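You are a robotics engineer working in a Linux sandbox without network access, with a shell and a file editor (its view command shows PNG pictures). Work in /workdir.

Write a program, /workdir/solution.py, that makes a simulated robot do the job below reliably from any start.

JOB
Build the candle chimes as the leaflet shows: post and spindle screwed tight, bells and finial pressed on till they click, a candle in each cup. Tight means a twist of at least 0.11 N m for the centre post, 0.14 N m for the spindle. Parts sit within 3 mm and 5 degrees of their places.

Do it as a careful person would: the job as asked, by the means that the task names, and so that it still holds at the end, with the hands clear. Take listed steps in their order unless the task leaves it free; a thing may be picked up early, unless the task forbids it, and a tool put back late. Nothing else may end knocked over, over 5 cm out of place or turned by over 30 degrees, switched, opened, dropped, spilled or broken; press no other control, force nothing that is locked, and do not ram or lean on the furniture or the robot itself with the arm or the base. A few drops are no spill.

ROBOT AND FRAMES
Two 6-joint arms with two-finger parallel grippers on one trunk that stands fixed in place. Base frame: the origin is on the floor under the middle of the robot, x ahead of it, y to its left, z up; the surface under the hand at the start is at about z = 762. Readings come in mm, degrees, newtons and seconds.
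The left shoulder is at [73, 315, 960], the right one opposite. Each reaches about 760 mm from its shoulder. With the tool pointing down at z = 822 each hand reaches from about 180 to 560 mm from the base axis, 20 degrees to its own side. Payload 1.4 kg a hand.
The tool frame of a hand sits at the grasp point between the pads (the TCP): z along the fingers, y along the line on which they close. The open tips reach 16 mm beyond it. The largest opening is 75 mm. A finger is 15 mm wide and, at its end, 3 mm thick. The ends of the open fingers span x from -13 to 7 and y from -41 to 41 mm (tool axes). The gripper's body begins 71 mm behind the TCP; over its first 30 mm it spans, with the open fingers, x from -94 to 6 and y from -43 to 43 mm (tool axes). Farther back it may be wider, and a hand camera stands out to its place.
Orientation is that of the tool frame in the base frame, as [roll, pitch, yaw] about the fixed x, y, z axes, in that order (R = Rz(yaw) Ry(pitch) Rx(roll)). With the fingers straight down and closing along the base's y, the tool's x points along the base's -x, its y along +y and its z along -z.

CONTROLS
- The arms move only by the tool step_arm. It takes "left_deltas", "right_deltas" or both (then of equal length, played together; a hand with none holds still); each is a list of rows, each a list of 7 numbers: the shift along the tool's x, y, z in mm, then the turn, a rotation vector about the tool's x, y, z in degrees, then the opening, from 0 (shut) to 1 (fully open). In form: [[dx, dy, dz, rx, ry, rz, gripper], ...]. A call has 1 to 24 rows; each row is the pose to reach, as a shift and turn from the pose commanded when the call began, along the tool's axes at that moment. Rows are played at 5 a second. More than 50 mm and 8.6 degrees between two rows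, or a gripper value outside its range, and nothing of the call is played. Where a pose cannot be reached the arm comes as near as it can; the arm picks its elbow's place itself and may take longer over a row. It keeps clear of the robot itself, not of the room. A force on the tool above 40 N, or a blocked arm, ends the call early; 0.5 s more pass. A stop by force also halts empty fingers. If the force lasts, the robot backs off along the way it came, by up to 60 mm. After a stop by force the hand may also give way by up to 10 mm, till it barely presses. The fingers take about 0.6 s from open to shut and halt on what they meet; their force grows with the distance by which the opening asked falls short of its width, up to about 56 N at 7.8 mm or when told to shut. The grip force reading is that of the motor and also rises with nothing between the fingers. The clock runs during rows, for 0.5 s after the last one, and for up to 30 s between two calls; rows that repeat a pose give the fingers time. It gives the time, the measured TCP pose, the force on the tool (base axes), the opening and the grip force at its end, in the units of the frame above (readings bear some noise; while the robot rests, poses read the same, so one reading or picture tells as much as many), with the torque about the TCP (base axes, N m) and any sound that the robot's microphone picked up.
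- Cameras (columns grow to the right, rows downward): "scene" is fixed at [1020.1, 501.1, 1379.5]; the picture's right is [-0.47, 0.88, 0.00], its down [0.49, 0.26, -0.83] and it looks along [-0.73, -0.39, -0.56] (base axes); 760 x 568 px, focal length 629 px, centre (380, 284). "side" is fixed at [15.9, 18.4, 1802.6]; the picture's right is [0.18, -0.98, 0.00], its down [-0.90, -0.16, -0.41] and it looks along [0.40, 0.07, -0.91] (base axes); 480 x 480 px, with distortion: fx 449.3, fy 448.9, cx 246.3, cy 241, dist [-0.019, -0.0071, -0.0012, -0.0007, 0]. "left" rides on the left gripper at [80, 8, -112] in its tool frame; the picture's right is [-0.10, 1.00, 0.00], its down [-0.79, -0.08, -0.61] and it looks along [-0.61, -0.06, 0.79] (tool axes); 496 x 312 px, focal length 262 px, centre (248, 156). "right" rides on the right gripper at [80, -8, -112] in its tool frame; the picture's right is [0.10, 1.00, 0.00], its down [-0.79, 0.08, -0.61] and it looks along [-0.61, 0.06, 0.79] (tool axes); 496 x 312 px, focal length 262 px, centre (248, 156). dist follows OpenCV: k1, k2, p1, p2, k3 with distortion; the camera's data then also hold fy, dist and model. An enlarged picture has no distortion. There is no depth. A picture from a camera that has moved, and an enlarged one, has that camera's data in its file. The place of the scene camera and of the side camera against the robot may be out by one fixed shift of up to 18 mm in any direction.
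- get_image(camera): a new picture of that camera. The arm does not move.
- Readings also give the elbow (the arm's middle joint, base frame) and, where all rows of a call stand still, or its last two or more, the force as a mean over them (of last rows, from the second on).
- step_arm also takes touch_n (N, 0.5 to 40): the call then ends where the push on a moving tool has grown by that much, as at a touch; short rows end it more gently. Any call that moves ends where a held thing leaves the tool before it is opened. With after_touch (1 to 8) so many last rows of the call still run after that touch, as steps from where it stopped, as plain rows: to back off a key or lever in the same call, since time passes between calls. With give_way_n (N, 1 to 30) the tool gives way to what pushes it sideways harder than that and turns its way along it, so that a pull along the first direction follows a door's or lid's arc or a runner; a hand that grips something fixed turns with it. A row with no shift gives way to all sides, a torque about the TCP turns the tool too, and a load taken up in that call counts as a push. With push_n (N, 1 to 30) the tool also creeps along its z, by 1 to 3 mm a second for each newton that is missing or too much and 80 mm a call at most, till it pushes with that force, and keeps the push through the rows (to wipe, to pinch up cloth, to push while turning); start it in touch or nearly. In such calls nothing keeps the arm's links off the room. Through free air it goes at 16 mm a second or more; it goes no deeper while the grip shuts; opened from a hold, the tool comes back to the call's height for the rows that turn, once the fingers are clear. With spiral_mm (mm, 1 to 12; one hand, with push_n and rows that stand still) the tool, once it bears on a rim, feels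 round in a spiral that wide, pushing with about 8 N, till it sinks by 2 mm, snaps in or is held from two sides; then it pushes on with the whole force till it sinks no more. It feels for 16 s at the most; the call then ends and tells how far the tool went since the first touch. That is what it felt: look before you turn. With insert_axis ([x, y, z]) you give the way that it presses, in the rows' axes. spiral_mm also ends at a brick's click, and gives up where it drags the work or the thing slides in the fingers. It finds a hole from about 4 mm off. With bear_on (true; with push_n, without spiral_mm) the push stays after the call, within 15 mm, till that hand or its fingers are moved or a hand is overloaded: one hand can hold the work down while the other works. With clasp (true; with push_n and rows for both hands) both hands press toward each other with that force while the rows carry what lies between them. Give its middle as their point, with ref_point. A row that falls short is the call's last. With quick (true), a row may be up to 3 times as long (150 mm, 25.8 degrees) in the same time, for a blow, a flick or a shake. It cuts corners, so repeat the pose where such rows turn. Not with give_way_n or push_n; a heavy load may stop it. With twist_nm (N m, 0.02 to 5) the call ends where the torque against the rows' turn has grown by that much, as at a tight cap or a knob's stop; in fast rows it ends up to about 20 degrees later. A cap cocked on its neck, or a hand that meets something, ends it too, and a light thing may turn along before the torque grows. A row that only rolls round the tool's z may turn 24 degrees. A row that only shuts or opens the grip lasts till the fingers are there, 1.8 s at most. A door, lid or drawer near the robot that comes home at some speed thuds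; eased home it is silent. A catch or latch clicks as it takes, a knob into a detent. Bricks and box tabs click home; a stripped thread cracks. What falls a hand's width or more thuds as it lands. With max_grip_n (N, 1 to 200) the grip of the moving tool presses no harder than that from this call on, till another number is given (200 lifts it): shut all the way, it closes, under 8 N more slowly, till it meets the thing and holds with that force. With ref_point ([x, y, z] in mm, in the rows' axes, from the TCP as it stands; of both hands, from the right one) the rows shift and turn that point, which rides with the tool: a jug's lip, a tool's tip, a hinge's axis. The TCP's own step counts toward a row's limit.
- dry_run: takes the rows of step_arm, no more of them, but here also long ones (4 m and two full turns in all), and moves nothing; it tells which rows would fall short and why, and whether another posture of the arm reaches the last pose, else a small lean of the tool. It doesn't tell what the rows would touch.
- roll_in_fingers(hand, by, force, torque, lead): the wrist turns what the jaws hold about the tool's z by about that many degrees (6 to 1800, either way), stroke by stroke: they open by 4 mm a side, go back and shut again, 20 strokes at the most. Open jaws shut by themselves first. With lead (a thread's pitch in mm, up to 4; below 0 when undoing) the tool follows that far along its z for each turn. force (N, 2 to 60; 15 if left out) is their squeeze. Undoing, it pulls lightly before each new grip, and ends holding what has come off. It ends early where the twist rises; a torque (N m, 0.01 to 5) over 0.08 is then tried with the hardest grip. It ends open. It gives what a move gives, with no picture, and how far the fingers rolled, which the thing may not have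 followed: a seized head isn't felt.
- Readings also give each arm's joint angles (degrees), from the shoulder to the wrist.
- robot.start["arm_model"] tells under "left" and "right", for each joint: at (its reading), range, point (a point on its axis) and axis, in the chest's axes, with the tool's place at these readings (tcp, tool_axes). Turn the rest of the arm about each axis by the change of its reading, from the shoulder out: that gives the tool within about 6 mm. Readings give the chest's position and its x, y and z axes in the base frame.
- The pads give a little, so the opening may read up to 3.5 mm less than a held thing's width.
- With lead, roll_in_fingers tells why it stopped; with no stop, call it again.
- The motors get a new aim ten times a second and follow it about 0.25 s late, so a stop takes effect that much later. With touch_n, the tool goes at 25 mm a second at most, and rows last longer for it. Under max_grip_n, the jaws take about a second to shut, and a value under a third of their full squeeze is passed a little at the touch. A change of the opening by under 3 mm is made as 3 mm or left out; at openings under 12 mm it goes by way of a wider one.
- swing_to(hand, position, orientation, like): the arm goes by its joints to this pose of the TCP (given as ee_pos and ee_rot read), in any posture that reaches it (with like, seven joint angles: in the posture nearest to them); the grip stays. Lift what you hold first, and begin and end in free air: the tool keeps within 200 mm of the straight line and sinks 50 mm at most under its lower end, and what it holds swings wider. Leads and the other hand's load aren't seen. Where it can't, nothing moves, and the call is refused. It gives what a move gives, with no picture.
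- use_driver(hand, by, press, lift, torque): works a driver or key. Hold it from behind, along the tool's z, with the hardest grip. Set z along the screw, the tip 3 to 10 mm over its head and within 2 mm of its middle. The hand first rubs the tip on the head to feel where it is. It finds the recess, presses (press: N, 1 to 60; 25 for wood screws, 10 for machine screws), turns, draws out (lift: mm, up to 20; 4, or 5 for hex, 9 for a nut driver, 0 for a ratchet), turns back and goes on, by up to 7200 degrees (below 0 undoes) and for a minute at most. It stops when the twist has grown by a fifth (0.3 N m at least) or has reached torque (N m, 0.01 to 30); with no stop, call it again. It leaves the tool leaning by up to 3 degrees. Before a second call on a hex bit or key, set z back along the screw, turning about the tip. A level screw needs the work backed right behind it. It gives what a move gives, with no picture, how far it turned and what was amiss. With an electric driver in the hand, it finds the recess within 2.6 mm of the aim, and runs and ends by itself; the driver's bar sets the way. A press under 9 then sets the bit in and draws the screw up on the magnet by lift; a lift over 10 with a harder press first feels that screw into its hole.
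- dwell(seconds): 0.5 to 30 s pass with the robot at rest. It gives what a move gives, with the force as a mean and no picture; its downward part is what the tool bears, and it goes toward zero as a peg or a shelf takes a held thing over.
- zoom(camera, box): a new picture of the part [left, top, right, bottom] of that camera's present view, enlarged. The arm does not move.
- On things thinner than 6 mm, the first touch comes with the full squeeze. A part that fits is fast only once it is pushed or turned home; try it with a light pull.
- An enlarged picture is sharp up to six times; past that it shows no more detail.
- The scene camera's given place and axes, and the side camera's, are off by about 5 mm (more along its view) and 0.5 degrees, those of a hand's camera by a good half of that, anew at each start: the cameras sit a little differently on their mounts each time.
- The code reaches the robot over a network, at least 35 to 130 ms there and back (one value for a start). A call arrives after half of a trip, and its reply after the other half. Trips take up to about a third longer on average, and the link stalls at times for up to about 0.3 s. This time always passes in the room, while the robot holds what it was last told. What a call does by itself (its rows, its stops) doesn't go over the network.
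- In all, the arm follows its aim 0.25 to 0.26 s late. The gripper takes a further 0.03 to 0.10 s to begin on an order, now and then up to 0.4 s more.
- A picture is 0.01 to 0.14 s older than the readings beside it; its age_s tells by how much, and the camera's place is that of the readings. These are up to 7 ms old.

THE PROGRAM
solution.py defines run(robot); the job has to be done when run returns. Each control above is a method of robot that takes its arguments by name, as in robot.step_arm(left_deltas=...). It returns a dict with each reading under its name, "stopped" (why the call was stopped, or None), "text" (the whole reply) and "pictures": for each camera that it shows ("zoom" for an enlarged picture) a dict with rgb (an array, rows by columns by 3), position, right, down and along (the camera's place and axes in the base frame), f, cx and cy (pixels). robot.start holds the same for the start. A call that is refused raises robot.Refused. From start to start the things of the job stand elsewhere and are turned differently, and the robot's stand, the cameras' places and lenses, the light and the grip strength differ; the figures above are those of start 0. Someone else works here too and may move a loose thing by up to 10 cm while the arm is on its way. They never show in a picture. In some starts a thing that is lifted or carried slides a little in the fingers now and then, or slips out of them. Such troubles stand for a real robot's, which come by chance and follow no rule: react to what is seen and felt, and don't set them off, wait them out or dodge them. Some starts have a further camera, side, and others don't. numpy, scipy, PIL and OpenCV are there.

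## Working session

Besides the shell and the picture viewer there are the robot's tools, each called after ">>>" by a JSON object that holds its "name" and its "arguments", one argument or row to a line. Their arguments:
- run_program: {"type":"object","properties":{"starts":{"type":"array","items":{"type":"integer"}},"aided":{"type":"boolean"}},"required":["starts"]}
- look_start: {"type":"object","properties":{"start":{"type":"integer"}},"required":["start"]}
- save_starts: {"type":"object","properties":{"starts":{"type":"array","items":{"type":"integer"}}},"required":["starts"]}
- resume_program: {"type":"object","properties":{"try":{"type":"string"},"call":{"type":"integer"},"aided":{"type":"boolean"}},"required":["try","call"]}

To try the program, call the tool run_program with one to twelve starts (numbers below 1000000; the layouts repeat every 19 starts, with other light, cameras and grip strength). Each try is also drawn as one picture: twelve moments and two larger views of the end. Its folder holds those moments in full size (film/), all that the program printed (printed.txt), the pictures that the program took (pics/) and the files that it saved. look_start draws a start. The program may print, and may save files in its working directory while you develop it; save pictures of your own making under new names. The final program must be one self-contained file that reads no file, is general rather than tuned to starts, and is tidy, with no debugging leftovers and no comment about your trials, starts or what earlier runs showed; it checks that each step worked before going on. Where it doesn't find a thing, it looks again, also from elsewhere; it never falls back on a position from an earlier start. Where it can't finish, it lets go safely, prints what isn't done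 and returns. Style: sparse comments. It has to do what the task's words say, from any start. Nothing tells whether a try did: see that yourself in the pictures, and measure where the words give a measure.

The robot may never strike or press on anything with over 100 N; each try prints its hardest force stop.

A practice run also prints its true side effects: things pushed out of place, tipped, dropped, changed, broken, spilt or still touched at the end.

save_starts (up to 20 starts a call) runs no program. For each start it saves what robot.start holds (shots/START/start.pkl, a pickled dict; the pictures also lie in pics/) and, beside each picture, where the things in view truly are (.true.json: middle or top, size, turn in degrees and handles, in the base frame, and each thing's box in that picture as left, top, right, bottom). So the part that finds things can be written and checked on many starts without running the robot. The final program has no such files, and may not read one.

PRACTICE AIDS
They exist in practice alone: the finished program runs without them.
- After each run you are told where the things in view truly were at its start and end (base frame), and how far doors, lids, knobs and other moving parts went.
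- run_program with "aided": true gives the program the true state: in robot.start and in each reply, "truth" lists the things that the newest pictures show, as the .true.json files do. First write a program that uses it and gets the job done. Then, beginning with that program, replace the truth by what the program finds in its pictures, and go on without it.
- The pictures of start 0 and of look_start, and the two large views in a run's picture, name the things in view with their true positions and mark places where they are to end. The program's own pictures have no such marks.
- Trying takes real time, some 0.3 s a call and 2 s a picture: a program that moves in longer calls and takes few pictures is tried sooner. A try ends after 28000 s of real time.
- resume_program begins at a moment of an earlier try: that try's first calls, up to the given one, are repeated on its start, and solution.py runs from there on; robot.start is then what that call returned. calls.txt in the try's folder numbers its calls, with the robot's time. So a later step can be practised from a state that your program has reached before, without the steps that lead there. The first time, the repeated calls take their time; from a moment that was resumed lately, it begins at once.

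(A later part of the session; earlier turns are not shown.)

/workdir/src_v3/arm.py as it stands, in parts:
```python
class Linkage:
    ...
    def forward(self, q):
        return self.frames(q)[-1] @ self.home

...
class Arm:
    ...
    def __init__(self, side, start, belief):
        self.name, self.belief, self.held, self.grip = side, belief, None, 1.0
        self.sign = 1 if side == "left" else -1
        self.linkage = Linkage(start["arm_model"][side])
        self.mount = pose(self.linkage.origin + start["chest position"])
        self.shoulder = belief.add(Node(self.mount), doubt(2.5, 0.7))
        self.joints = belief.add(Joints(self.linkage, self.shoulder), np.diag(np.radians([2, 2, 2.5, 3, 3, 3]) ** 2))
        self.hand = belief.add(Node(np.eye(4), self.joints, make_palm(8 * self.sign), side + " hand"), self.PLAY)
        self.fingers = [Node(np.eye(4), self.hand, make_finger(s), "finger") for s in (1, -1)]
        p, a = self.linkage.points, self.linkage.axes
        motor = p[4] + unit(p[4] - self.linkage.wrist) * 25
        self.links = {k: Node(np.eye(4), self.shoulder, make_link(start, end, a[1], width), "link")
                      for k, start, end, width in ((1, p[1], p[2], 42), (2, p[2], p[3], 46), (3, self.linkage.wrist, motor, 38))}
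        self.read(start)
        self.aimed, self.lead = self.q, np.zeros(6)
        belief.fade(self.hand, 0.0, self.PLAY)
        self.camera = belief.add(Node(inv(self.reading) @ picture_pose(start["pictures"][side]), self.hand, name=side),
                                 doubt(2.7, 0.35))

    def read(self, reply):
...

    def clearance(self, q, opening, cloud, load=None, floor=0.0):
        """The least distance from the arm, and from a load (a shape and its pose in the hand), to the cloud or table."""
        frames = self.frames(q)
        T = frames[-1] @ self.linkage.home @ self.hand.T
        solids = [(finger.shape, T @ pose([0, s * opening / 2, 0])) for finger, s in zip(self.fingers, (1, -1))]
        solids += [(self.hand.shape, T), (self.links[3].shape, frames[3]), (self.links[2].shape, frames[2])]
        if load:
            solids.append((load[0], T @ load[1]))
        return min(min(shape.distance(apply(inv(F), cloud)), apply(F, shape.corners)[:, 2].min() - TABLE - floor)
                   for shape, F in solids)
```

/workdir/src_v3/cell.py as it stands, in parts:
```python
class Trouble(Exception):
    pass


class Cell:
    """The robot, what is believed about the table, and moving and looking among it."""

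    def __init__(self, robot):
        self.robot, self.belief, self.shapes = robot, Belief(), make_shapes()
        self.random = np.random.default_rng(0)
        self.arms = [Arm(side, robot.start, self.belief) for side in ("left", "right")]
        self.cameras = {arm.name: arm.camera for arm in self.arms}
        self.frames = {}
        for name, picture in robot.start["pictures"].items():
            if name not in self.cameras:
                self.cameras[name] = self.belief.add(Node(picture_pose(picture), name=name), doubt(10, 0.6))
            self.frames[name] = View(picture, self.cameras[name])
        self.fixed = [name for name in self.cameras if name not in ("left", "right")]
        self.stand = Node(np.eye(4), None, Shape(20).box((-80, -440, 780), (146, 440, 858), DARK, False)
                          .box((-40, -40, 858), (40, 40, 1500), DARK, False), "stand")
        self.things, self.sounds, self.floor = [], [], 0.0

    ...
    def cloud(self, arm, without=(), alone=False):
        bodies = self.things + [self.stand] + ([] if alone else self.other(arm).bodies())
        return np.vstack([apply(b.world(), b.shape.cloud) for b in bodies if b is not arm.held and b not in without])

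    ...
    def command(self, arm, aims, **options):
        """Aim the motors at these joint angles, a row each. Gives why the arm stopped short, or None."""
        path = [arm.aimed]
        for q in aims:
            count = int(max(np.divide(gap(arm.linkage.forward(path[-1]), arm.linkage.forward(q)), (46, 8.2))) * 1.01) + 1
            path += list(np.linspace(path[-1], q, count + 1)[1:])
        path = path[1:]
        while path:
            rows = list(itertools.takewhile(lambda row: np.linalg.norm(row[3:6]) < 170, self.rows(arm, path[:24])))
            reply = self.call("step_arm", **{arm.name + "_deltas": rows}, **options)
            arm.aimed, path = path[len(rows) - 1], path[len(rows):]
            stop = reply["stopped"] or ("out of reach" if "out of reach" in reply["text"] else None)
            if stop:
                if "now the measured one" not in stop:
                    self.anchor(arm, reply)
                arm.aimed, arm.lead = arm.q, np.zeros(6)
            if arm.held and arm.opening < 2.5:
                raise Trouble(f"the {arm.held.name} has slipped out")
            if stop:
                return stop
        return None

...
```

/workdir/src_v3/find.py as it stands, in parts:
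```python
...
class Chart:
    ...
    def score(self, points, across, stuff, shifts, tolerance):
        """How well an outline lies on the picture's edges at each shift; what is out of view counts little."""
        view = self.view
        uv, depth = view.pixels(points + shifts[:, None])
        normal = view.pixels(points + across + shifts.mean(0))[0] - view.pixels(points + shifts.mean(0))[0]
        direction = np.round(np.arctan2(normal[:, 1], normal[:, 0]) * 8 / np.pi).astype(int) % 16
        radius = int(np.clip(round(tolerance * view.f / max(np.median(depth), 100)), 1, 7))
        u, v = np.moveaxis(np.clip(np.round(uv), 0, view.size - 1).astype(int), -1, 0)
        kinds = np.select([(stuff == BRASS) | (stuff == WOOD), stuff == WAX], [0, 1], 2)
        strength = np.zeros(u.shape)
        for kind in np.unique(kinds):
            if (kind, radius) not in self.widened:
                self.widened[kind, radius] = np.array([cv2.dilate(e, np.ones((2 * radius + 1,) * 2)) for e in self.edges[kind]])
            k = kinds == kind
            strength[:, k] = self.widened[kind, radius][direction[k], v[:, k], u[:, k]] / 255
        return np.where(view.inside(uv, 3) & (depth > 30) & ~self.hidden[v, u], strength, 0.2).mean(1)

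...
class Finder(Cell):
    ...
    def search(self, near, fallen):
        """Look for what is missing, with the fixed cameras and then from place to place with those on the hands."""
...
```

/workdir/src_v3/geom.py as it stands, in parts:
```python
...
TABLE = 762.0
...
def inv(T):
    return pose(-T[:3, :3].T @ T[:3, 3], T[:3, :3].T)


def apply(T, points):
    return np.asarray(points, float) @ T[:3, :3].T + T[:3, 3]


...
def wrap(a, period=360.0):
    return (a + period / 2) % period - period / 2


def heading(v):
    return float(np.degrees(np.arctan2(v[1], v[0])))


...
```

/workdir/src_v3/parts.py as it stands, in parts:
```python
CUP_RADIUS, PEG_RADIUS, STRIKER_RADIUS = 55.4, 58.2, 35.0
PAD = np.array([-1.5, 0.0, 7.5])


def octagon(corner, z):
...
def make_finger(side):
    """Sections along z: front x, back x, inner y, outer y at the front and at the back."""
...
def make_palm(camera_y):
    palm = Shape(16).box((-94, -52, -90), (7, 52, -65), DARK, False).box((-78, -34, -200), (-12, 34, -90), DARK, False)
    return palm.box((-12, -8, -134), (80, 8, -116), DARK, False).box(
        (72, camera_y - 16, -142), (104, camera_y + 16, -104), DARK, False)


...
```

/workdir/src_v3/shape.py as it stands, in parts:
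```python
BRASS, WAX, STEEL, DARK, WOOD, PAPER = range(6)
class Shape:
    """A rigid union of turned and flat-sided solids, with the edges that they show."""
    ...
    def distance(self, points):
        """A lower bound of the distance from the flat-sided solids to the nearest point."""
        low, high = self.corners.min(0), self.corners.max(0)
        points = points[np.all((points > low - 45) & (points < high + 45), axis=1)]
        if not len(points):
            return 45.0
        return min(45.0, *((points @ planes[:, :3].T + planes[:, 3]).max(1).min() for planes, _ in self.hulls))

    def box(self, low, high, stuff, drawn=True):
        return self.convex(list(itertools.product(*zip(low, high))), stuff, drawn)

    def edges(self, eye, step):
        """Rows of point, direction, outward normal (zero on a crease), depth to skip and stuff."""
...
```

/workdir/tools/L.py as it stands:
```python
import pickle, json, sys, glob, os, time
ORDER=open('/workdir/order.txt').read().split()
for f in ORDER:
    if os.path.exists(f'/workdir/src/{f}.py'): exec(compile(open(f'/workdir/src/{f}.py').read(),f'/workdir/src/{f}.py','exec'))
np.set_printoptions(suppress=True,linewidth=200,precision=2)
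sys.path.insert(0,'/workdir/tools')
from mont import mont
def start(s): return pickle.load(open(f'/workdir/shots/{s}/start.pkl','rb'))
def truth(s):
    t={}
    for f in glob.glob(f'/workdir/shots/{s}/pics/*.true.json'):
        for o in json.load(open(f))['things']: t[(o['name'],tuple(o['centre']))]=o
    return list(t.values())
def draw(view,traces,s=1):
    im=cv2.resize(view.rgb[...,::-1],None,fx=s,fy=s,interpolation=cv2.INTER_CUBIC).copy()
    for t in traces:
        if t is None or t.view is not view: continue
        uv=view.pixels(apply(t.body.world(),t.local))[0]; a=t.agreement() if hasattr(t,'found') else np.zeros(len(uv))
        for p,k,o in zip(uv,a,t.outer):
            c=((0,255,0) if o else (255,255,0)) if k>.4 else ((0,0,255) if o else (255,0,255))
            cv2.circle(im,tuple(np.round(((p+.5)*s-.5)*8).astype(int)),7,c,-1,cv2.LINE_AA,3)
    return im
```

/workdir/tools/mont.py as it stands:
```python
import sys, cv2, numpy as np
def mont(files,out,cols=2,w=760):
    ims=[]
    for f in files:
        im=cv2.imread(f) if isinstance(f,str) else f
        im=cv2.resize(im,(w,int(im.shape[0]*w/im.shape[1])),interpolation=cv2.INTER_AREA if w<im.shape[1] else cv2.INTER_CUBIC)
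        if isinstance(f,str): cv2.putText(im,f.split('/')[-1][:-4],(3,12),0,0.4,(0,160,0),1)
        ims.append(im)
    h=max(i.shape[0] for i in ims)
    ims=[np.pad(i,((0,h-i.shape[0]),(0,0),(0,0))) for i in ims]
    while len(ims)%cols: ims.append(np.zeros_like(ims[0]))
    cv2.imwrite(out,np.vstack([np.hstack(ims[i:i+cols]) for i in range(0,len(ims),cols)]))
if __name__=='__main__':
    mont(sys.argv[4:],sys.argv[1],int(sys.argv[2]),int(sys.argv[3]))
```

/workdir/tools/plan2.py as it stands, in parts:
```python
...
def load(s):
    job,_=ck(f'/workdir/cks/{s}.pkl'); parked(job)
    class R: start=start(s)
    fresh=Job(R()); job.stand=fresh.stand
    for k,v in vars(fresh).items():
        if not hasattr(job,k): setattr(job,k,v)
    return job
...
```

```bash
cd /workdir && for d in runs/016_start* runs/017_start*; do echo "$d: $(grep -h 'VERIFIED candle' $d/log.txt | sed 's/ VERIFIED candle //; s/yaw.*//' | tr '\n' '|') TRUE: $(grep -h 'TRUE candle' $d/log.txt | tail -1 | grep -o 'candle[^;]*' | grep -o ' t[0-9]* f[0-9]*' | tr '\n' ',')"; done; grep -n -A42 'STEP 2' runs/017_start6/log.txt | cut -c1-170 | head -70
```

```text
runs/016_start0: -0.3,0.1,-0.2 tilt 0.2 |-0.2,-0.5,0.0 tilt 0.1 |0.0,0.8,-0.2 tilt 0.7 |-1.1,-0.4,-0.4 tilt 4.8 | TRUE: 
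runs/016_start1:  TRUE: 
runs/016_start5:  TRUE: 
runs/016_start9:  TRUE: 
runs/017_start1: -0.4,-0.2,-0.0 tilt 0.3 |0.4,0.2,-0.0 tilt 0.6 |-0.5,-0.2,-0.2 tilt 0.2 |0.5,-0.5,0.1 tilt 0.5 | TRUE:  t0 f772, t0 f772, t0 f772, t0 f772,
runs/017_start10:  TRUE: 
runs/017_start11: -0.4,0.3,0.1 tilt 0.3 |0.5,-0.2,0.1 tilt 0.2 |-0.6,-0.2,0.1 tilt 1.4 |0.1,-0.5,-0.0 tilt 0.1 | TRUE:  t0 f772, t2 f772, t0 f772, t0 f772,
runs/017_start12: -0.3,-0.1,-0.1 tilt 0.2 |0.2,-0.1,-0.0 tilt 0.3 |-0.5,-0.2,-0.1 tilt 0.3 |-0.9,-0.4,-0.5 tilt 3.0 |-0.2,-0.3,-0.1 tilt 0.6 | TRUE:  t0 f772, t0 f772, t0 f772, t0 f772,
runs/017_start2:  TRUE: 
runs/017_start3: 0.3,0.0,-0.1 tilt 0.1 |1.0,-0.1,-0.1 tilt 0.3 |-0.4,-0.0,-1.4 tilt 1.2 |1.1,0.1,-0.1 tilt 0.3 | TRUE:  t0 f772, t0 f772, t1 f772, t0 f772,
runs/017_start4: -0.3,0.1,-0.1 tilt 0.2 |1.0,-0.2,-0.2 tilt 1.5 |0.5,0.3,-0.4 tilt 0.3 |-0.5,-0.3,0.1 tilt 0.3 | TRUE:  t0 f772, t0 f772, t2 f772, t0 f772,
runs/017_start5: 0.4,0.4,-0.0 tilt 0.4 |0.0,0.1,0.0 tilt 0.4 |0.2,-0.4,-0.3 tilt 0.2 |-0.5,-0.0,-0.1 tilt 0.7 | TRUE:  t0 f772, t0 f772, t0 f772, t0 f772,
runs/017_start6: -0.0,0.5,-0.1 tilt 1.3 |0.5,-0.4,0.1 tilt 0.3 |0.3,0.2,-0.2 tilt 0.1 |0.3,-0.8,-0.3 tilt 0.3 | TRUE:  t0 f772, t0 f772, t0 f772, t2 f772,
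runs/017_start7:  TRUE: 
runs/017_start8: -0.2,-0.4,-0.1 tilt 0.1 |-0.5,-0.1,-0.2 tilt 0.4 |0.1,-0.1,-0.3 tilt 0.3 |-0.5,-1.0,-0.1 tilt 4.0 |-1.2,-0.6,-0.2 tilt 2.2 | TRUE:  t1 f772, t0 f772, t0 f772, t0 f772,
runs/017_start9: -0.5,-0.1,0.0 tilt 0.6 |0.1,0.8,-0.1 tilt 2.1 |-0.1,-0.9,-0.1 tilt 0.3 |0.6,0.7,-0.1 tilt 0.5 | TRUE:  t0 f772, t0 f772, t2 f772, t0 f772,
307:STEP 2 candle 2 in its cup 
308--- take candle 
309- OPTION of 5: 91 left [('lean 30 toward 6', array([520.6, 343.6, 843.1])), ('lean 30 toward -42', array([314.9,  95.1, 846.9]))] 
310--- grasp left candle 
311--- approach left candle 
312-  #243 t454 L1 0.0mm 0.0d g36 > 381.9 53.3 908.1 F0,-0,0 M0.01 op36.6 sq0   
313- route left 3 cpu0.1 
314-  #244 t458 L14 315.9mm 69.9d g36 > 520.9 343.5 906.9 F1,0,-0 M-0.03 op36.6 sq0   
315--- check left candle 
316-   @245 left: cand 97/2.1 cand 96/0.5 
317-   @246 scene: cand 75/0.4 
318-   @247 scene: base 88/0.0 rack 88/0.2 bell 82/0.0 fini 91/0.1 bell 78/0.0 
319-  #248 t463 L7 53.2mm 0.6d g36 touch_=18 > 518.5 343.7 859.5 F0,0,1 M-0.03 op36.6 sq0   
320-   @249 left: fing 97/0.0 fing 91/0.0 cand 92/0.1 cand 97/0.2 
321-  #250 t466 L3 13.7mm 0.3d g36 touch_=18 > 518.2 344.0 843.9 F-3,-1,-0 M0.01 op36.6 sq0   
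322-   @251 left: fing 85/0.0 fing 89/0.0 cand 91/0.5 
323-  #252 t468 L2 1.9mm 0.1d g36 > 518.0 344.4 842.6 F-1,0,-0 M-0.01 op36.6 sq0   
324-  #253 t469 L2 1.0mm 0.1d g36 > 519.0 344.6 842.8 F-2,-0,-0 M-0.03 op36.6 sq0   
325-  #254 t470 L2 0.5mm 0.1d g36 > 519.4 344.9 843.0 F-1,0,0 M-0.01 op36.6 sq0   
326-  #255 t473 L3 0.0mm 0.0d g0 max_gr=12 > 519.7 344.6 842.1 F0,0,-0 M0.04 op11.5 sq14   
327-  #256 t475 L6 48.7mm 0.2d g0 > 518.2 344.6 884.6 F1,1,-1 M-0.01 op11.5 sq14   
328-   @257 left: fing 40/0.0 fing 52/0.0 cand 83/0.9 
329- in hand -0.3,-0.7,1.1 tilt 0.3 yaw 0 
330- route left 4 cpu0.6 
331-  #258 t482 L20 317.9mm 48.6d g0 > 314.4 95.7 877.6 F1,-0,-0 M0.03 op11.5 sq14   
332--- enter left base 
333-   @259 left: fing 44/0.0 fing 56/0.0 base 82/1.3 cand 63/0.2 cand 76/0.7 cand 66/0.1 whee 74/0.6 post 77/0.3 
334-   @260 scene: base 84/0.1 cand 86/0.3 
335-  #261 t484 L3 11.5mm 0.7d g0 > 314.3 95.1 867.1 F3,-2,0 M-0.03 op11.5 sq14   
336-  #262 t486 L1 1.2mm 0.2d g0 > 314.2 96.0 865.7 F0,1,0 M-0.01 op11.5 sq13   
337-  #263 t487 L1 1.1mm 0.2d g0 > 314.2 95.9 865.7 F0,-0,0 M0.00 op11.5 sq13   
338-  #264 t488 L1 1.1mm 0.2d g0 > 315.0 95.3 865.9 F-0,-0,-0 M0.01 op11.5 sq13   
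339-   @265 left: fing 44/0.0 fing 61/0.0 base 87/0.3 cand 77/0.1 cand 67/0.1 whee 72/0.1 post 78/0.0 
340-   @266 scene: base 86/0.1 cand 89/0.2 
341-  #267 t491 L1 0.8mm 0.1d g0 > 314.7 95.0 865.8 F-1,1,0 M-0.04 op11.5 sq13   
342- hover -0.1,0.5,19.9 tilt 0.1 yaw 0 
343-  #268 t492 L2 4.1mm 0.1d g0 > 316.1 93.8 864.2 F-2,1,-0 M0.06 op11.5 sq14   
344-  #269 t493 L3 4.2mm 0.2d g0 > 316.1 94.6 860.9 F-1,0,1 M0.00 op11.5 sq14   
345-  #270 t495 L3 3.8mm 0.2d g0 > 314.5 95.0 856.6 F0,-0,0 M0.01 op11.5 sq13   
346-  #271 t496 L2 2.9mm 0.1d g0 > 315.0 94.6 853.6 F0,0,0 M-0.02 op11.5 sq13   
347-  #272 t497 L2 2.9mm 0.1d g0 > 315.4 95.2 850.1 F-2,1,0 M-0.02 op11.5 sq13   
348-  #273 t498 L2 3.0mm 0.2d g0 > 315.2 94.8 846.7 F1,-1,0 M-0.06 op11.5 sq13   
349-  #274 t500 L2 2.7mm 0.1d g0 > 315.3 94.1 845.8 F-0,0,2 M-0.01 op11.5 sq13   
```

```bash
cd /workdir && cat > tools/body2.py <<'E'
exec(open('/workdir/tools/L.py').read())
from scipy.optimize import least_squares
D=pickle.load(open('/tmp/body.pkl','rb'))
B=[d for d in D if d[-1]=='body' and abs(d[3][1,3])<380 and d[3][2,3]<880]
T=np.array([d[3] for d in B]); g=np.array([d[1] for d in B]); print(len(B))
def dist(p,top=858,front=146):
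    d=np.stack([p[...,0]-front,np.maximum(p[...,2]-top,780-p[...,2])],-1)
    return np.linalg.norm(np.maximum(d,0),axis=-1)+np.minimum(d.max(-1),0)
def model(x,n):
    s=x[:4*n].reshape(n,4); c=np.vstack([s[:,:3],s[:,:3]*[1,-1,1]]); r=np.r_[s[:,3],s[:,3]]
    p=np.einsum('nij,kj->nki',T[:,:3,:3],c)+T[:,None,:3,3]
    return dist(p)-r
rng=np.random.default_rng(0)
for n in (2,3,4,5,6):
    best=None
    for t in range(25):
        x0=np.c_[rng.uniform(-70,60,n),rng.uniform(0,30,n),rng.uniform(-130,0,n),rng.uniform(25,50,n)].ravel()
        for soft in (6,2,0.5):
            f=lambda x:np.r_[-soft*np.log(np.exp(-np.clip(model(x,n),-60,200)/soft).sum(1)),(x[3::4]-35)*0.02]
            r=least_squares(f,x0,loss='soft_l1',f_scale=2,max_nfev=60); x0=r.x
        if best is None or r.cost<best.cost: best=r
    m=model(best.x,n); e=m.min(1)
    print(n,'cost %.0f'%best.cost,np.percentile(e,[1,5,25,50,75,95,99]),np.bincount(m.argmin(1)%n)); print(best.x.reshape(n,4).round(0))
E
export OMP_NUM_THREADS=1 OPENBLAS_NUM_THREADS=1; time python3 tools/body2.py
```

```text
441
2 cost 3131 [-11.55  -7.34  -2.34   0.14   2.32  15.44  42.39] [ 78 363]
[[-92.  63. -58.  18.]
 [-16.  32. -44.  53.]]
3 cost 1325 [-9.6  -4.79 -1.15  0.02  0.96  7.61 16.4 ] [ 42 201 198]
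[[ -93.   64.  -59.   16.]
 [ -12. 1347.  -40.  -37.]
 [ -14.   35.  -29.   45.]]
4 cost 693 [-5.79 -2.7  -1.02  0.06  0.95  4.55 10.33] [154  57 114 116]
[[   -9. 38349.   -41.   -37.]
 [  -93.    64.   -59.    16.]
 [    0.    57.   -62.    25.]
 [  -10.    36.   -16.    36.]]
5 cost 851 [-4.83 -2.76 -1.14  0.04  0.98  5.6  14.37] [ 43  33 180 118  67]
[[ -69.   59.  -53.   22.]
 [  97.   -9. -119.   16.]
 [   3.   59.  -57.   23.]
 [  -8.   37.  -14.   33.]
 [ -94.   68.  -58.   13.]]
6 cost 755 [-7.35 -2.96 -1.01  0.11  0.87  3.43 12.06] [ 38  32 185  84  87  15]
[[   5.  -47.   23.   14.]
 [  97.    8. -120.   16.]
 [   0.   56.  -57.   26.]
 [ -92.   64.  -58.   17.]
 [   2.   42.  -17.   24.]
 [ -72.   87.   26.  -30.]]
real	3m36.502s
user	3m31.366s
sys	0m0.204s
```

```bash
cd /workdir && cat > tools/body3.py <<'E'
exec(open('/workdir/tools/L.py').read())
D=pickle.load(open('/tmp/body.pkl','rb'))
B=[d for d in D if d[-1]=='body' and abs(d[3][1,3])<380]
F=[d for d in D if d[-1]=='free' and abs(d[3][1,3])<380]
def dist(p,top=858,front=146):
    d=np.stack([p[...,0]-front,np.maximum(p[...,2]-top,780-p[...,2])],-1)
    return np.linalg.norm(np.maximum(d,0),axis=-1)+np.minimum(d.max(-1),0)
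fing=[make_finger(s) for s in(1,-1)]
for nm,S in (('body',B),('free',F)):
  rows=[]
  for name,g,q,T,fr,w in S:
    palm=make_palm(8 if name=='left' else -8)
    pts=np.vstack([f.cloud+[0,s*37.5,0] for f,s in zip(fing,(1,-1))])
    a=dist(apply(T,pts)); b=dist(apply(T,palm.cloud))
    rows.append([*T[:3,3],wrap(heading(T[:3,1])-90),np.degrees(np.arcsin(T[2,0])),g,a.min(),b.min(),*pts[a.argmin()],*palm.cloud[b.argmin()]])
  rows=np.array(rows); np.set_printoptions(precision=0)
  m=np.minimum(rows[:,6],rows[:,7]); print(nm,np.percentile(m,[0,1,5,25,50,75,95,99,100]))
  if nm=='body':
    for g in(0.3,0.55): print(g,np.percentile(m[rows[:,5]==g],[5,25,50,75,95]))
    print(rows[np.argsort(m)][np.r_[0:8,20:400:25,-14:0]])
E
export OMP_NUM_THREADS=1 OPENBLAS_NUM_THREADS=1; time python3 tools/body3.py
```

```text
body [-7. -3.  3. 13. 17. 18. 22. 51. 68.]
0.3 [ 3. 14. 17. 19. 22.]
0.55 [ 3. 12. 17. 18. 22.]
[[ 265.  363.  780.  126.   42.    0.   11.   -7.  -81.   60.  -64.  -78.   34. -163.]
 [ 252. -113.  780.  -50.  -57.    0.   20.   -7.    7.  -64.  -64.   83.   -8. -142.]
 [ 201. -151.  873.  102.   36.    1.   -7.   19. -101.   41.  -47.  -83.   40.  -65.]
 [ 282. -142.  780.  -33.  -56.    0.   54.   -6.    7.  -64.  -64.   83.   -8. -142.]
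 [ 248. -156.  780.  -53.  -57.    1.   16.   -4.    7.  -64.  -64.   83.   -8. -142.]
 [ 244.  303.  780.   49.  -15.    0.   35.   -3.    7.   64.  -64.  104.   24. -104.]
 [ 232. -248.  780.   -1.  -14.    0.   63.   -3.    7.  -64.  -64.  104.    8. -104.]
 [ 194.   71.  780.    8.  -14.    0.   17.   -2.    7.   64.  -64.  104.    8. -104.]
 [ 273. -138.  780.  131.   37.    1.   10.    2.  -94.   60.  -64.  -78.   34. -151.]
 [ 212.   32.  840.  -42.  -35.    0.   12.    6.    7.  -54.  -37.  104.   -8. -104.]
 [ 188.  -40.  780.   -8.   -9.    1.   17.    9.    7.  -64.  -64.  104.   -8. -104.]
 [ 170. -151.  780.   -6.   26.    1.   12.   44.    6.  -41.   10.    7.  -52.  -73.]
 [ 168.  122.  780.    2.   20.    0.   13.   36.    6.   41.    5.    7.   52.  -65.]
 [ 254. -320.  780. -110.   37.    1.   14.   15.  -94.  -60.  -64.  -94.  -52.  -90.]
 [ 228.   97.  780.  -61.  -12.    1.   16.   15.    7.  -64.  -64.  104.   -8. -104.]
 [ 201.   59.  874.   84.  -39.    1.   16.   44.    6.   41.   10.  104.    8. -104.]
 [ 224.  335.  814.   58.  -17.    0.   16.   26.    7.   61.  -56.  104.   16. -104.]
 [ 226. -224.  780.  -90.  -33.    0.   17.   28.    7.  -64.  -64.  -27.  -52.  -73.]
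 [ 204.   61.  863.   62.  -27.    1.   17.   49.    7.   43.   -9.  104.    8. -104.]
 [ 248.   76.  780.  109.  -12.    1.   18.   31. -101.   58.  -47.  -94.   52.  -73.]
 [ 215.  -91.  780.  -61.   14.    1.   18.   29.    7.  -64.  -64.    7.  -52.  -73.]
 [ 254.  -29.  780.  107.   16.    1.   18.   24.  -94.   60.  -64.  -94.   52.  -90.]
 [ 217.  231.  780.  -60.   11.    0.   19.   30.    7.  -64.  -64.    7.  -52.  -73.]
 [ 244. -270.  786. -101.   17.    0.   19.   26.  -94.  -60.  -64.  -94.  -52.  -90.]
 [ 189.  303.  780.   -4.    6.    1.   33.   33.    6.  -42.    0.   72.   24. -104.]
 [ 147. -203.  908.  138.   -7.    1.   35.  114.    6.   40.   14.    7.   29.  -65.]
 [ 142.  260.  910.   -7.   26.    0.   37.  108.   -7.  -40.   14.  -27.  -40.  -65.]
 [ 176.  358.  912.  -63.  -10.    1.   39.  119.    6.  -40.   14.   -4.  -40.  -65.]
 [ 198. -264.  908.   66.  -40.    0.   39.   63.    6.   40.   14.  104.   -8. -104.]
 [ 196. -298.  917. -107.   25.    1.   45.   83.   -7.  -40.   14.  -83.  -29.  -65.]
 [ 149.  243.  919.  -90.   14.    1.   45.  104.   -7.  -40.   14.  -83.   -6.  -65.]
 [ 181.  304.  929.   93.   37.    1.   47.   72. -101.   38.  -47.  -94.   29.  -73.]
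 [ 187. -234.  923.  -91.   -1.    0.   51.  130.    6.  -40.   14.   -4.  -40.  -65.]
 [ 207. -143.  914.   58.  -42.    0.   51.   63.    6.   40.   14.  104.   -8. -104.]
 [ 191. -335.  918.   31.  -35.    1.   53.   86.    6.   40.   14.  104.  -24. -104.]
 [ 139. -267.  929.  -18.   33.    1.   55.  112.   -7.  -40.   14.  -72.  -40.  -65.]
 [ 218. -215.  913.   46.  -31.    1.   59.   92.    6.   40.   14.  104.  -24. -104.]
 [ 216. -252.  920.   34.  -25.    1.   68.  113.    6.   40.   14.  104.  -24. -104.]]
free [ 6.  6.  7. 16. 33. 47. 56. 63. 66.]
real	0m4.652s
user	0m4.145s
sys	0m0.132s
```

```bash
cd /workdir && python3 - <<'E'
import re
def sub(f,a,b,n=1):
    s=open(f).read(); assert s.count(a)>=1,(f,a); assert n==0 or s.count(a)==n,(f,a,s.count(a)); open(f,'w').write(s.replace(a,b))
# A: the robot's own margin to its stand
sub('src/parts.py','PAD = np.array([-1.5, 0.0, 7.5])\n','PAD = np.array([-1.5, 0.0, 7.5])\nSTAND = np.array([[-80.0, -440.0, 780.0], [146.0, 440.0, 858.0]])\n')
sub('src/cell.py','''Shape(20).box((-80, -440, 780), (146, 440, 858), DARK, False)
                          .box((-40, -40, 858), (40, 40, 1500), DARK, False), "stand")''','''Shape(20).box(*STAND, DARK, False)
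                          .box((-40, -40, 858), (40, 40, 1500), DARK, False), "stand")''')
sub('src/arm.py','''        p, a = self.linkage.points, self.linkage.axes
        motor =''','''        self.jaw_points = np.vstack([f.shape.cloud + [0, s * self.STROKE / 2, 0] for f, s in zip(self.fingers, (1, -1))])
        p, a = self.linkage.points, self.linkage.axes
        motor =''')
sub('src/arm.py','''    def clearance(self, q,''','''    def stand_room(self, q):
        """The robot keeps its fingers, counted as wide open, a good way off its stand."""
        p = apply(self.mount @ self.linkage.forward(q), self.jaw_points)
        return np.linalg.norm(p - np.clip(p, *STAND), axis=1).min() - 13

    def clearance(self, q,''')
sub('src/arm.py','''        return min(min(shape.distance(apply(inv(F), cloud)), apply(F, shape.corners)[:, 2].min() - TABLE - floor)
                   for shape, F in solids)''','''        rooms = [min(shape.distance(apply(inv(F), cloud)), apply(F, shape.corners)[:, 2].min() - TABLE - floor)
                 for shape, F in solids]
        return min(self.stand_room(q), *rooms)''')
# C: slips
sub('src/arm.py','self.name, self.belief, self.held, self.grip = side, belief, None, 1.0','self.name, self.belief, self.grip = side, belief, 1.0\n        self.held = self.held_at = None')
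sub('src/cell.py','''class Trouble(Exception):
    pass
''','''class Trouble(Exception):
    pass


class Slipped(Trouble):
    pass
''')
sub('src/cell.py','''            if arm.held and arm.opening < 2.5:
                raise Trouble(f"the {arm.held.name} has slipped out")''','''            if arm.held and (abs(arm.opening - arm.held_at) > 2.5 or "left the tool" in (stop or "")):
                raise Slipped(f"the {arm.held.name} has slipped")''')
# E: memory
sub('src/find.py','''            if (kind, radius) not in self.widened:
                self.widened[kind, radius] = np.array([cv2.dilate(e, np.ones((2 * radius + 1,) * 2)) for e in self.edges[kind]])''','''            if (kind, radius) not in self.widened:
                self.widened = dict(list(self.widened.items())[-3:])
                self.widened[kind, radius] = np.array([cv2.dilate(e, np.ones((2 * radius + 1,) * 2)) for e in self.edges[kind]])''')
E
grep -n "left the tool" runs/017_start*/log.txt | cut -c1-260; grep -h -A6 "left the tool" runs/017_start7/log.txt | cut -c1-200; python3 - <<'E'
import pickle,glob,re,collections
import numpy as np
# how much does the opening vary while a part is held?
for d in sorted(glob.glob('/workdir/runs/01[67]_start*/log.txt')):
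    held=None;out=[]
    L=open(d).read().split('\n')
    for i,l in enumerate(L):
        if l.startswith('-- grasp'): name=l.split()[-1]; held=None; wait=True
        elif l.startswith('-- release') or l.startswith('TROUBLE'):
            if held: out.append('%s %.1f/%.1f..%.1f'%(name[:3],held[0],min(held)-held[0],max(held)-held[0]))
            held=None; wait=False
        m=re.search(r' op([\d.-]+) sq',l)
        if m and 'wait' in dir():
            if wait and 'max_gr' in l: held=[float(m.group(1))]; wait=False
            elif held: held.append(float(m.group(1)))
    print(d[14:25],' '.join(out))
E
```

```text
runs/017_start12/log.txt:808:  #627 t998 R6 48.6mm 0.3d g0 > 467.9 -329.7 823.6 F-0,-1,-0 M-0.01 op0.0 sq0 row 6 (right): the held thing left the tool; the commanded pose is now the measured one  
runs/017_start12/log.txt:844:  #652 t1029 R6 51.9mm 0.3d g0 > 490.9 -327.5 824.5 F4,1,-1 M-0.03 op0.0 sq31 row 6 (right): the held thing left the tool; the commanded pose is now the measured one  
runs/017_start7/log.txt:99:  #59 t91 R6 47.7mm 0.5d g0 > 492.8 -191.8 887.0 F-0,-1,1 M-0.02 op14.8 sq22 row 6 (right): the held thing left the tool; the commanded pose is now the measured one  
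  #59 t91 R6 47.7mm 0.5d g0 > 492.8 -191.8 887.0 F-0,-1,1 M-0.02 op14.8 sq22 row 6 (right): the held thing left the tool; the commanded pose is now the measured one  
   @60 right: fing 69/0.1 fing 66/0.1 post 17/1.4 post 25/23.1 
 in hand 1.2,0.0,2.3 tilt 0.2 yaw 0 
 route right 3 cpu0.2 
  #61 t94 R10 188.9mm 20.1d g0 > 395.8 -31.6 914.3 F3,3,5 M0.03 op14.8 sq22   
-- enter right base 
   @62 right: fing 64/0.1 fing 75/0.0 base 89/1.9 post 20/0.9 post 20/14.1 arm 82/0.8 fini 71/1.1 bell 68/0.2 bell 73/0.3 
016_start0/ pos 20.1/0.0..0.0 can 11.6/0.0..0.0 can 11.6/0.0..0.0 can 11.6/0.0..0.0 can 11.6/0.0..0.0 arm 17.3/0.0..0.0 spi 20.1/0.0..0.0 bel 12.6/0.0..0.0 bel 12.9/0.0..0.0 whe 15.0/0.0..0.0 fin 17.0/0.0..0.0 fin 17.0/0.0..0.0
016_start1/ pos 19.9/0.0..0.0
016_start5/ pos 19.9/0.0..0.0
016_start9/ pos 19.9/0.0..0.0
017_start1/ pos 19.9/0.0..0.0 can 11.8/0.0..0.0 can 11.8/0.0..0.0 can 11.8/0.0..0.0 can 11.8/0.0..0.0 arm 17.1/0.0..0.0 spi 19.9/0.0..0.0 bel 12.6/0.0..0.0 bel 12.6/0.0..0.0 whe 14.6/0.0..0.0 fin 17.1/0.0..0.0 fin 16.8/0.0..0.0 fin 17.1/0.0..0.0
017_start10 
017_start11 pos 20.0/0.0..0.0 can 11.6/0.0..0.0 can 11.6/0.0..0.0 can 11.6/0.0..0.0 can 11.6/0.0..0.0
017_start12 pos 20.0/0.0..0.0 can 11.6/0.0..0.0 can 11.9/0.0..0.0 can 11.6/0.0..0.0 can 11.9/0.0..0.0 can 11.6/0.0..0.0 can 11.6/0.0..0.0 can 11.6/0.0..0.0 can 11.9/-0.3..0.0 arm 17.3/0.0..0.0 spi 21.3/-21.3..0.0 spi 20.0/-20.0..0.0 spi 20.0/0.0..0.0 bel 12.7/0.0..0.0 bel 12.4/0.0..0.0 bel 12.7/0.0..0.0 whe 15.1/-0.2..0.0 fin 17.3/0.0..0.0 fin 16.7/0.0..0.0
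017_start2/ 
017_start3/ pos 20.0/0.0..0.0 can 11.7/0.0..0.0 can 11.9/-0.2..0.0 can 11.5/0.0..0.0 can 11.5/0.0..0.2
017_start4/ pos 20.0/0.0..0.0 can 11.6/0.0..0.0 can 11.6/0.0..0.0 can 11.3/0.0..0.0 can 11.6/0.0..0.0 arm 17.4/0.0..0.0 arm 17.1/0.0..0.0 spi 20.9/0.0..0.0 bel 12.8/0.0..0.0 bel 12.5/0.0..0.0 whe 14.8/0.0..0.0 fin 17.4/0.0..0.0 fin 16.8/0.0..0.0
017_start5/ pos 19.9/0.0..0.0 can 11.5/0.0..0.0 can 11.5/0.0..0.3 can 11.5/0.0..0.0 can 11.5/0.0..0.0 arm 17.3/0.0..0.0 spi 21.1/0.0..0.0 spi 19.9/0.0..0.0 bel 13.0/0.0..0.0 bel 12.7/-0.2..0.0 whe 15.4/-0.3..0.0
017_start6/ pos 20.1/0.0..0.0 can 11.5/0.0..0.0 can 11.5/0.0..0.0 can 11.5/0.0..0.0 can 11.8/0.0..0.0 arm 17.1/0.0..0.0 spi 19.8/0.0..0.0 spi 20.1/-0.3..0.0 bel 12.7/0.0..0.0 bel 12.7/0.0..0.0 whe 15.2/0.0..0.0 fin 16.4/0.0..0.0 fin 17.1/0.0..0.0 fin 17.1/0.0..0.0
017_start7/ pos 20.0/-5.3..0.0
017_start8/ pos 20.0/0.0..0.0 can 11.5/0.0..0.3 can 11.8/0.0..0.0 can 11.8/0.0..0.0 can 12.0/-0.2..0.0 can 12.0/-0.2..0.0 arm 17.2/0.0..0.0 spi 21.2/0.0..0.0 bel 12.8/0.0..0.0 bel 12.8/0.0..0.2 whe 15.0/0.0..0.0 fin 15.5/0.0..0.0 fin 17.0/0.0..0.0 fin 17.2/0.0..0.0
017_start9/ pos 19.9/0.0..0.0 can 11.5/0.0..0.0 can 11.7/0.0..0.0 can 11.5/0.0..0.0 can 11.5/0.0..0.0 can 11.5/0.0..0.0 arm 17.2/0.0..0.0
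```

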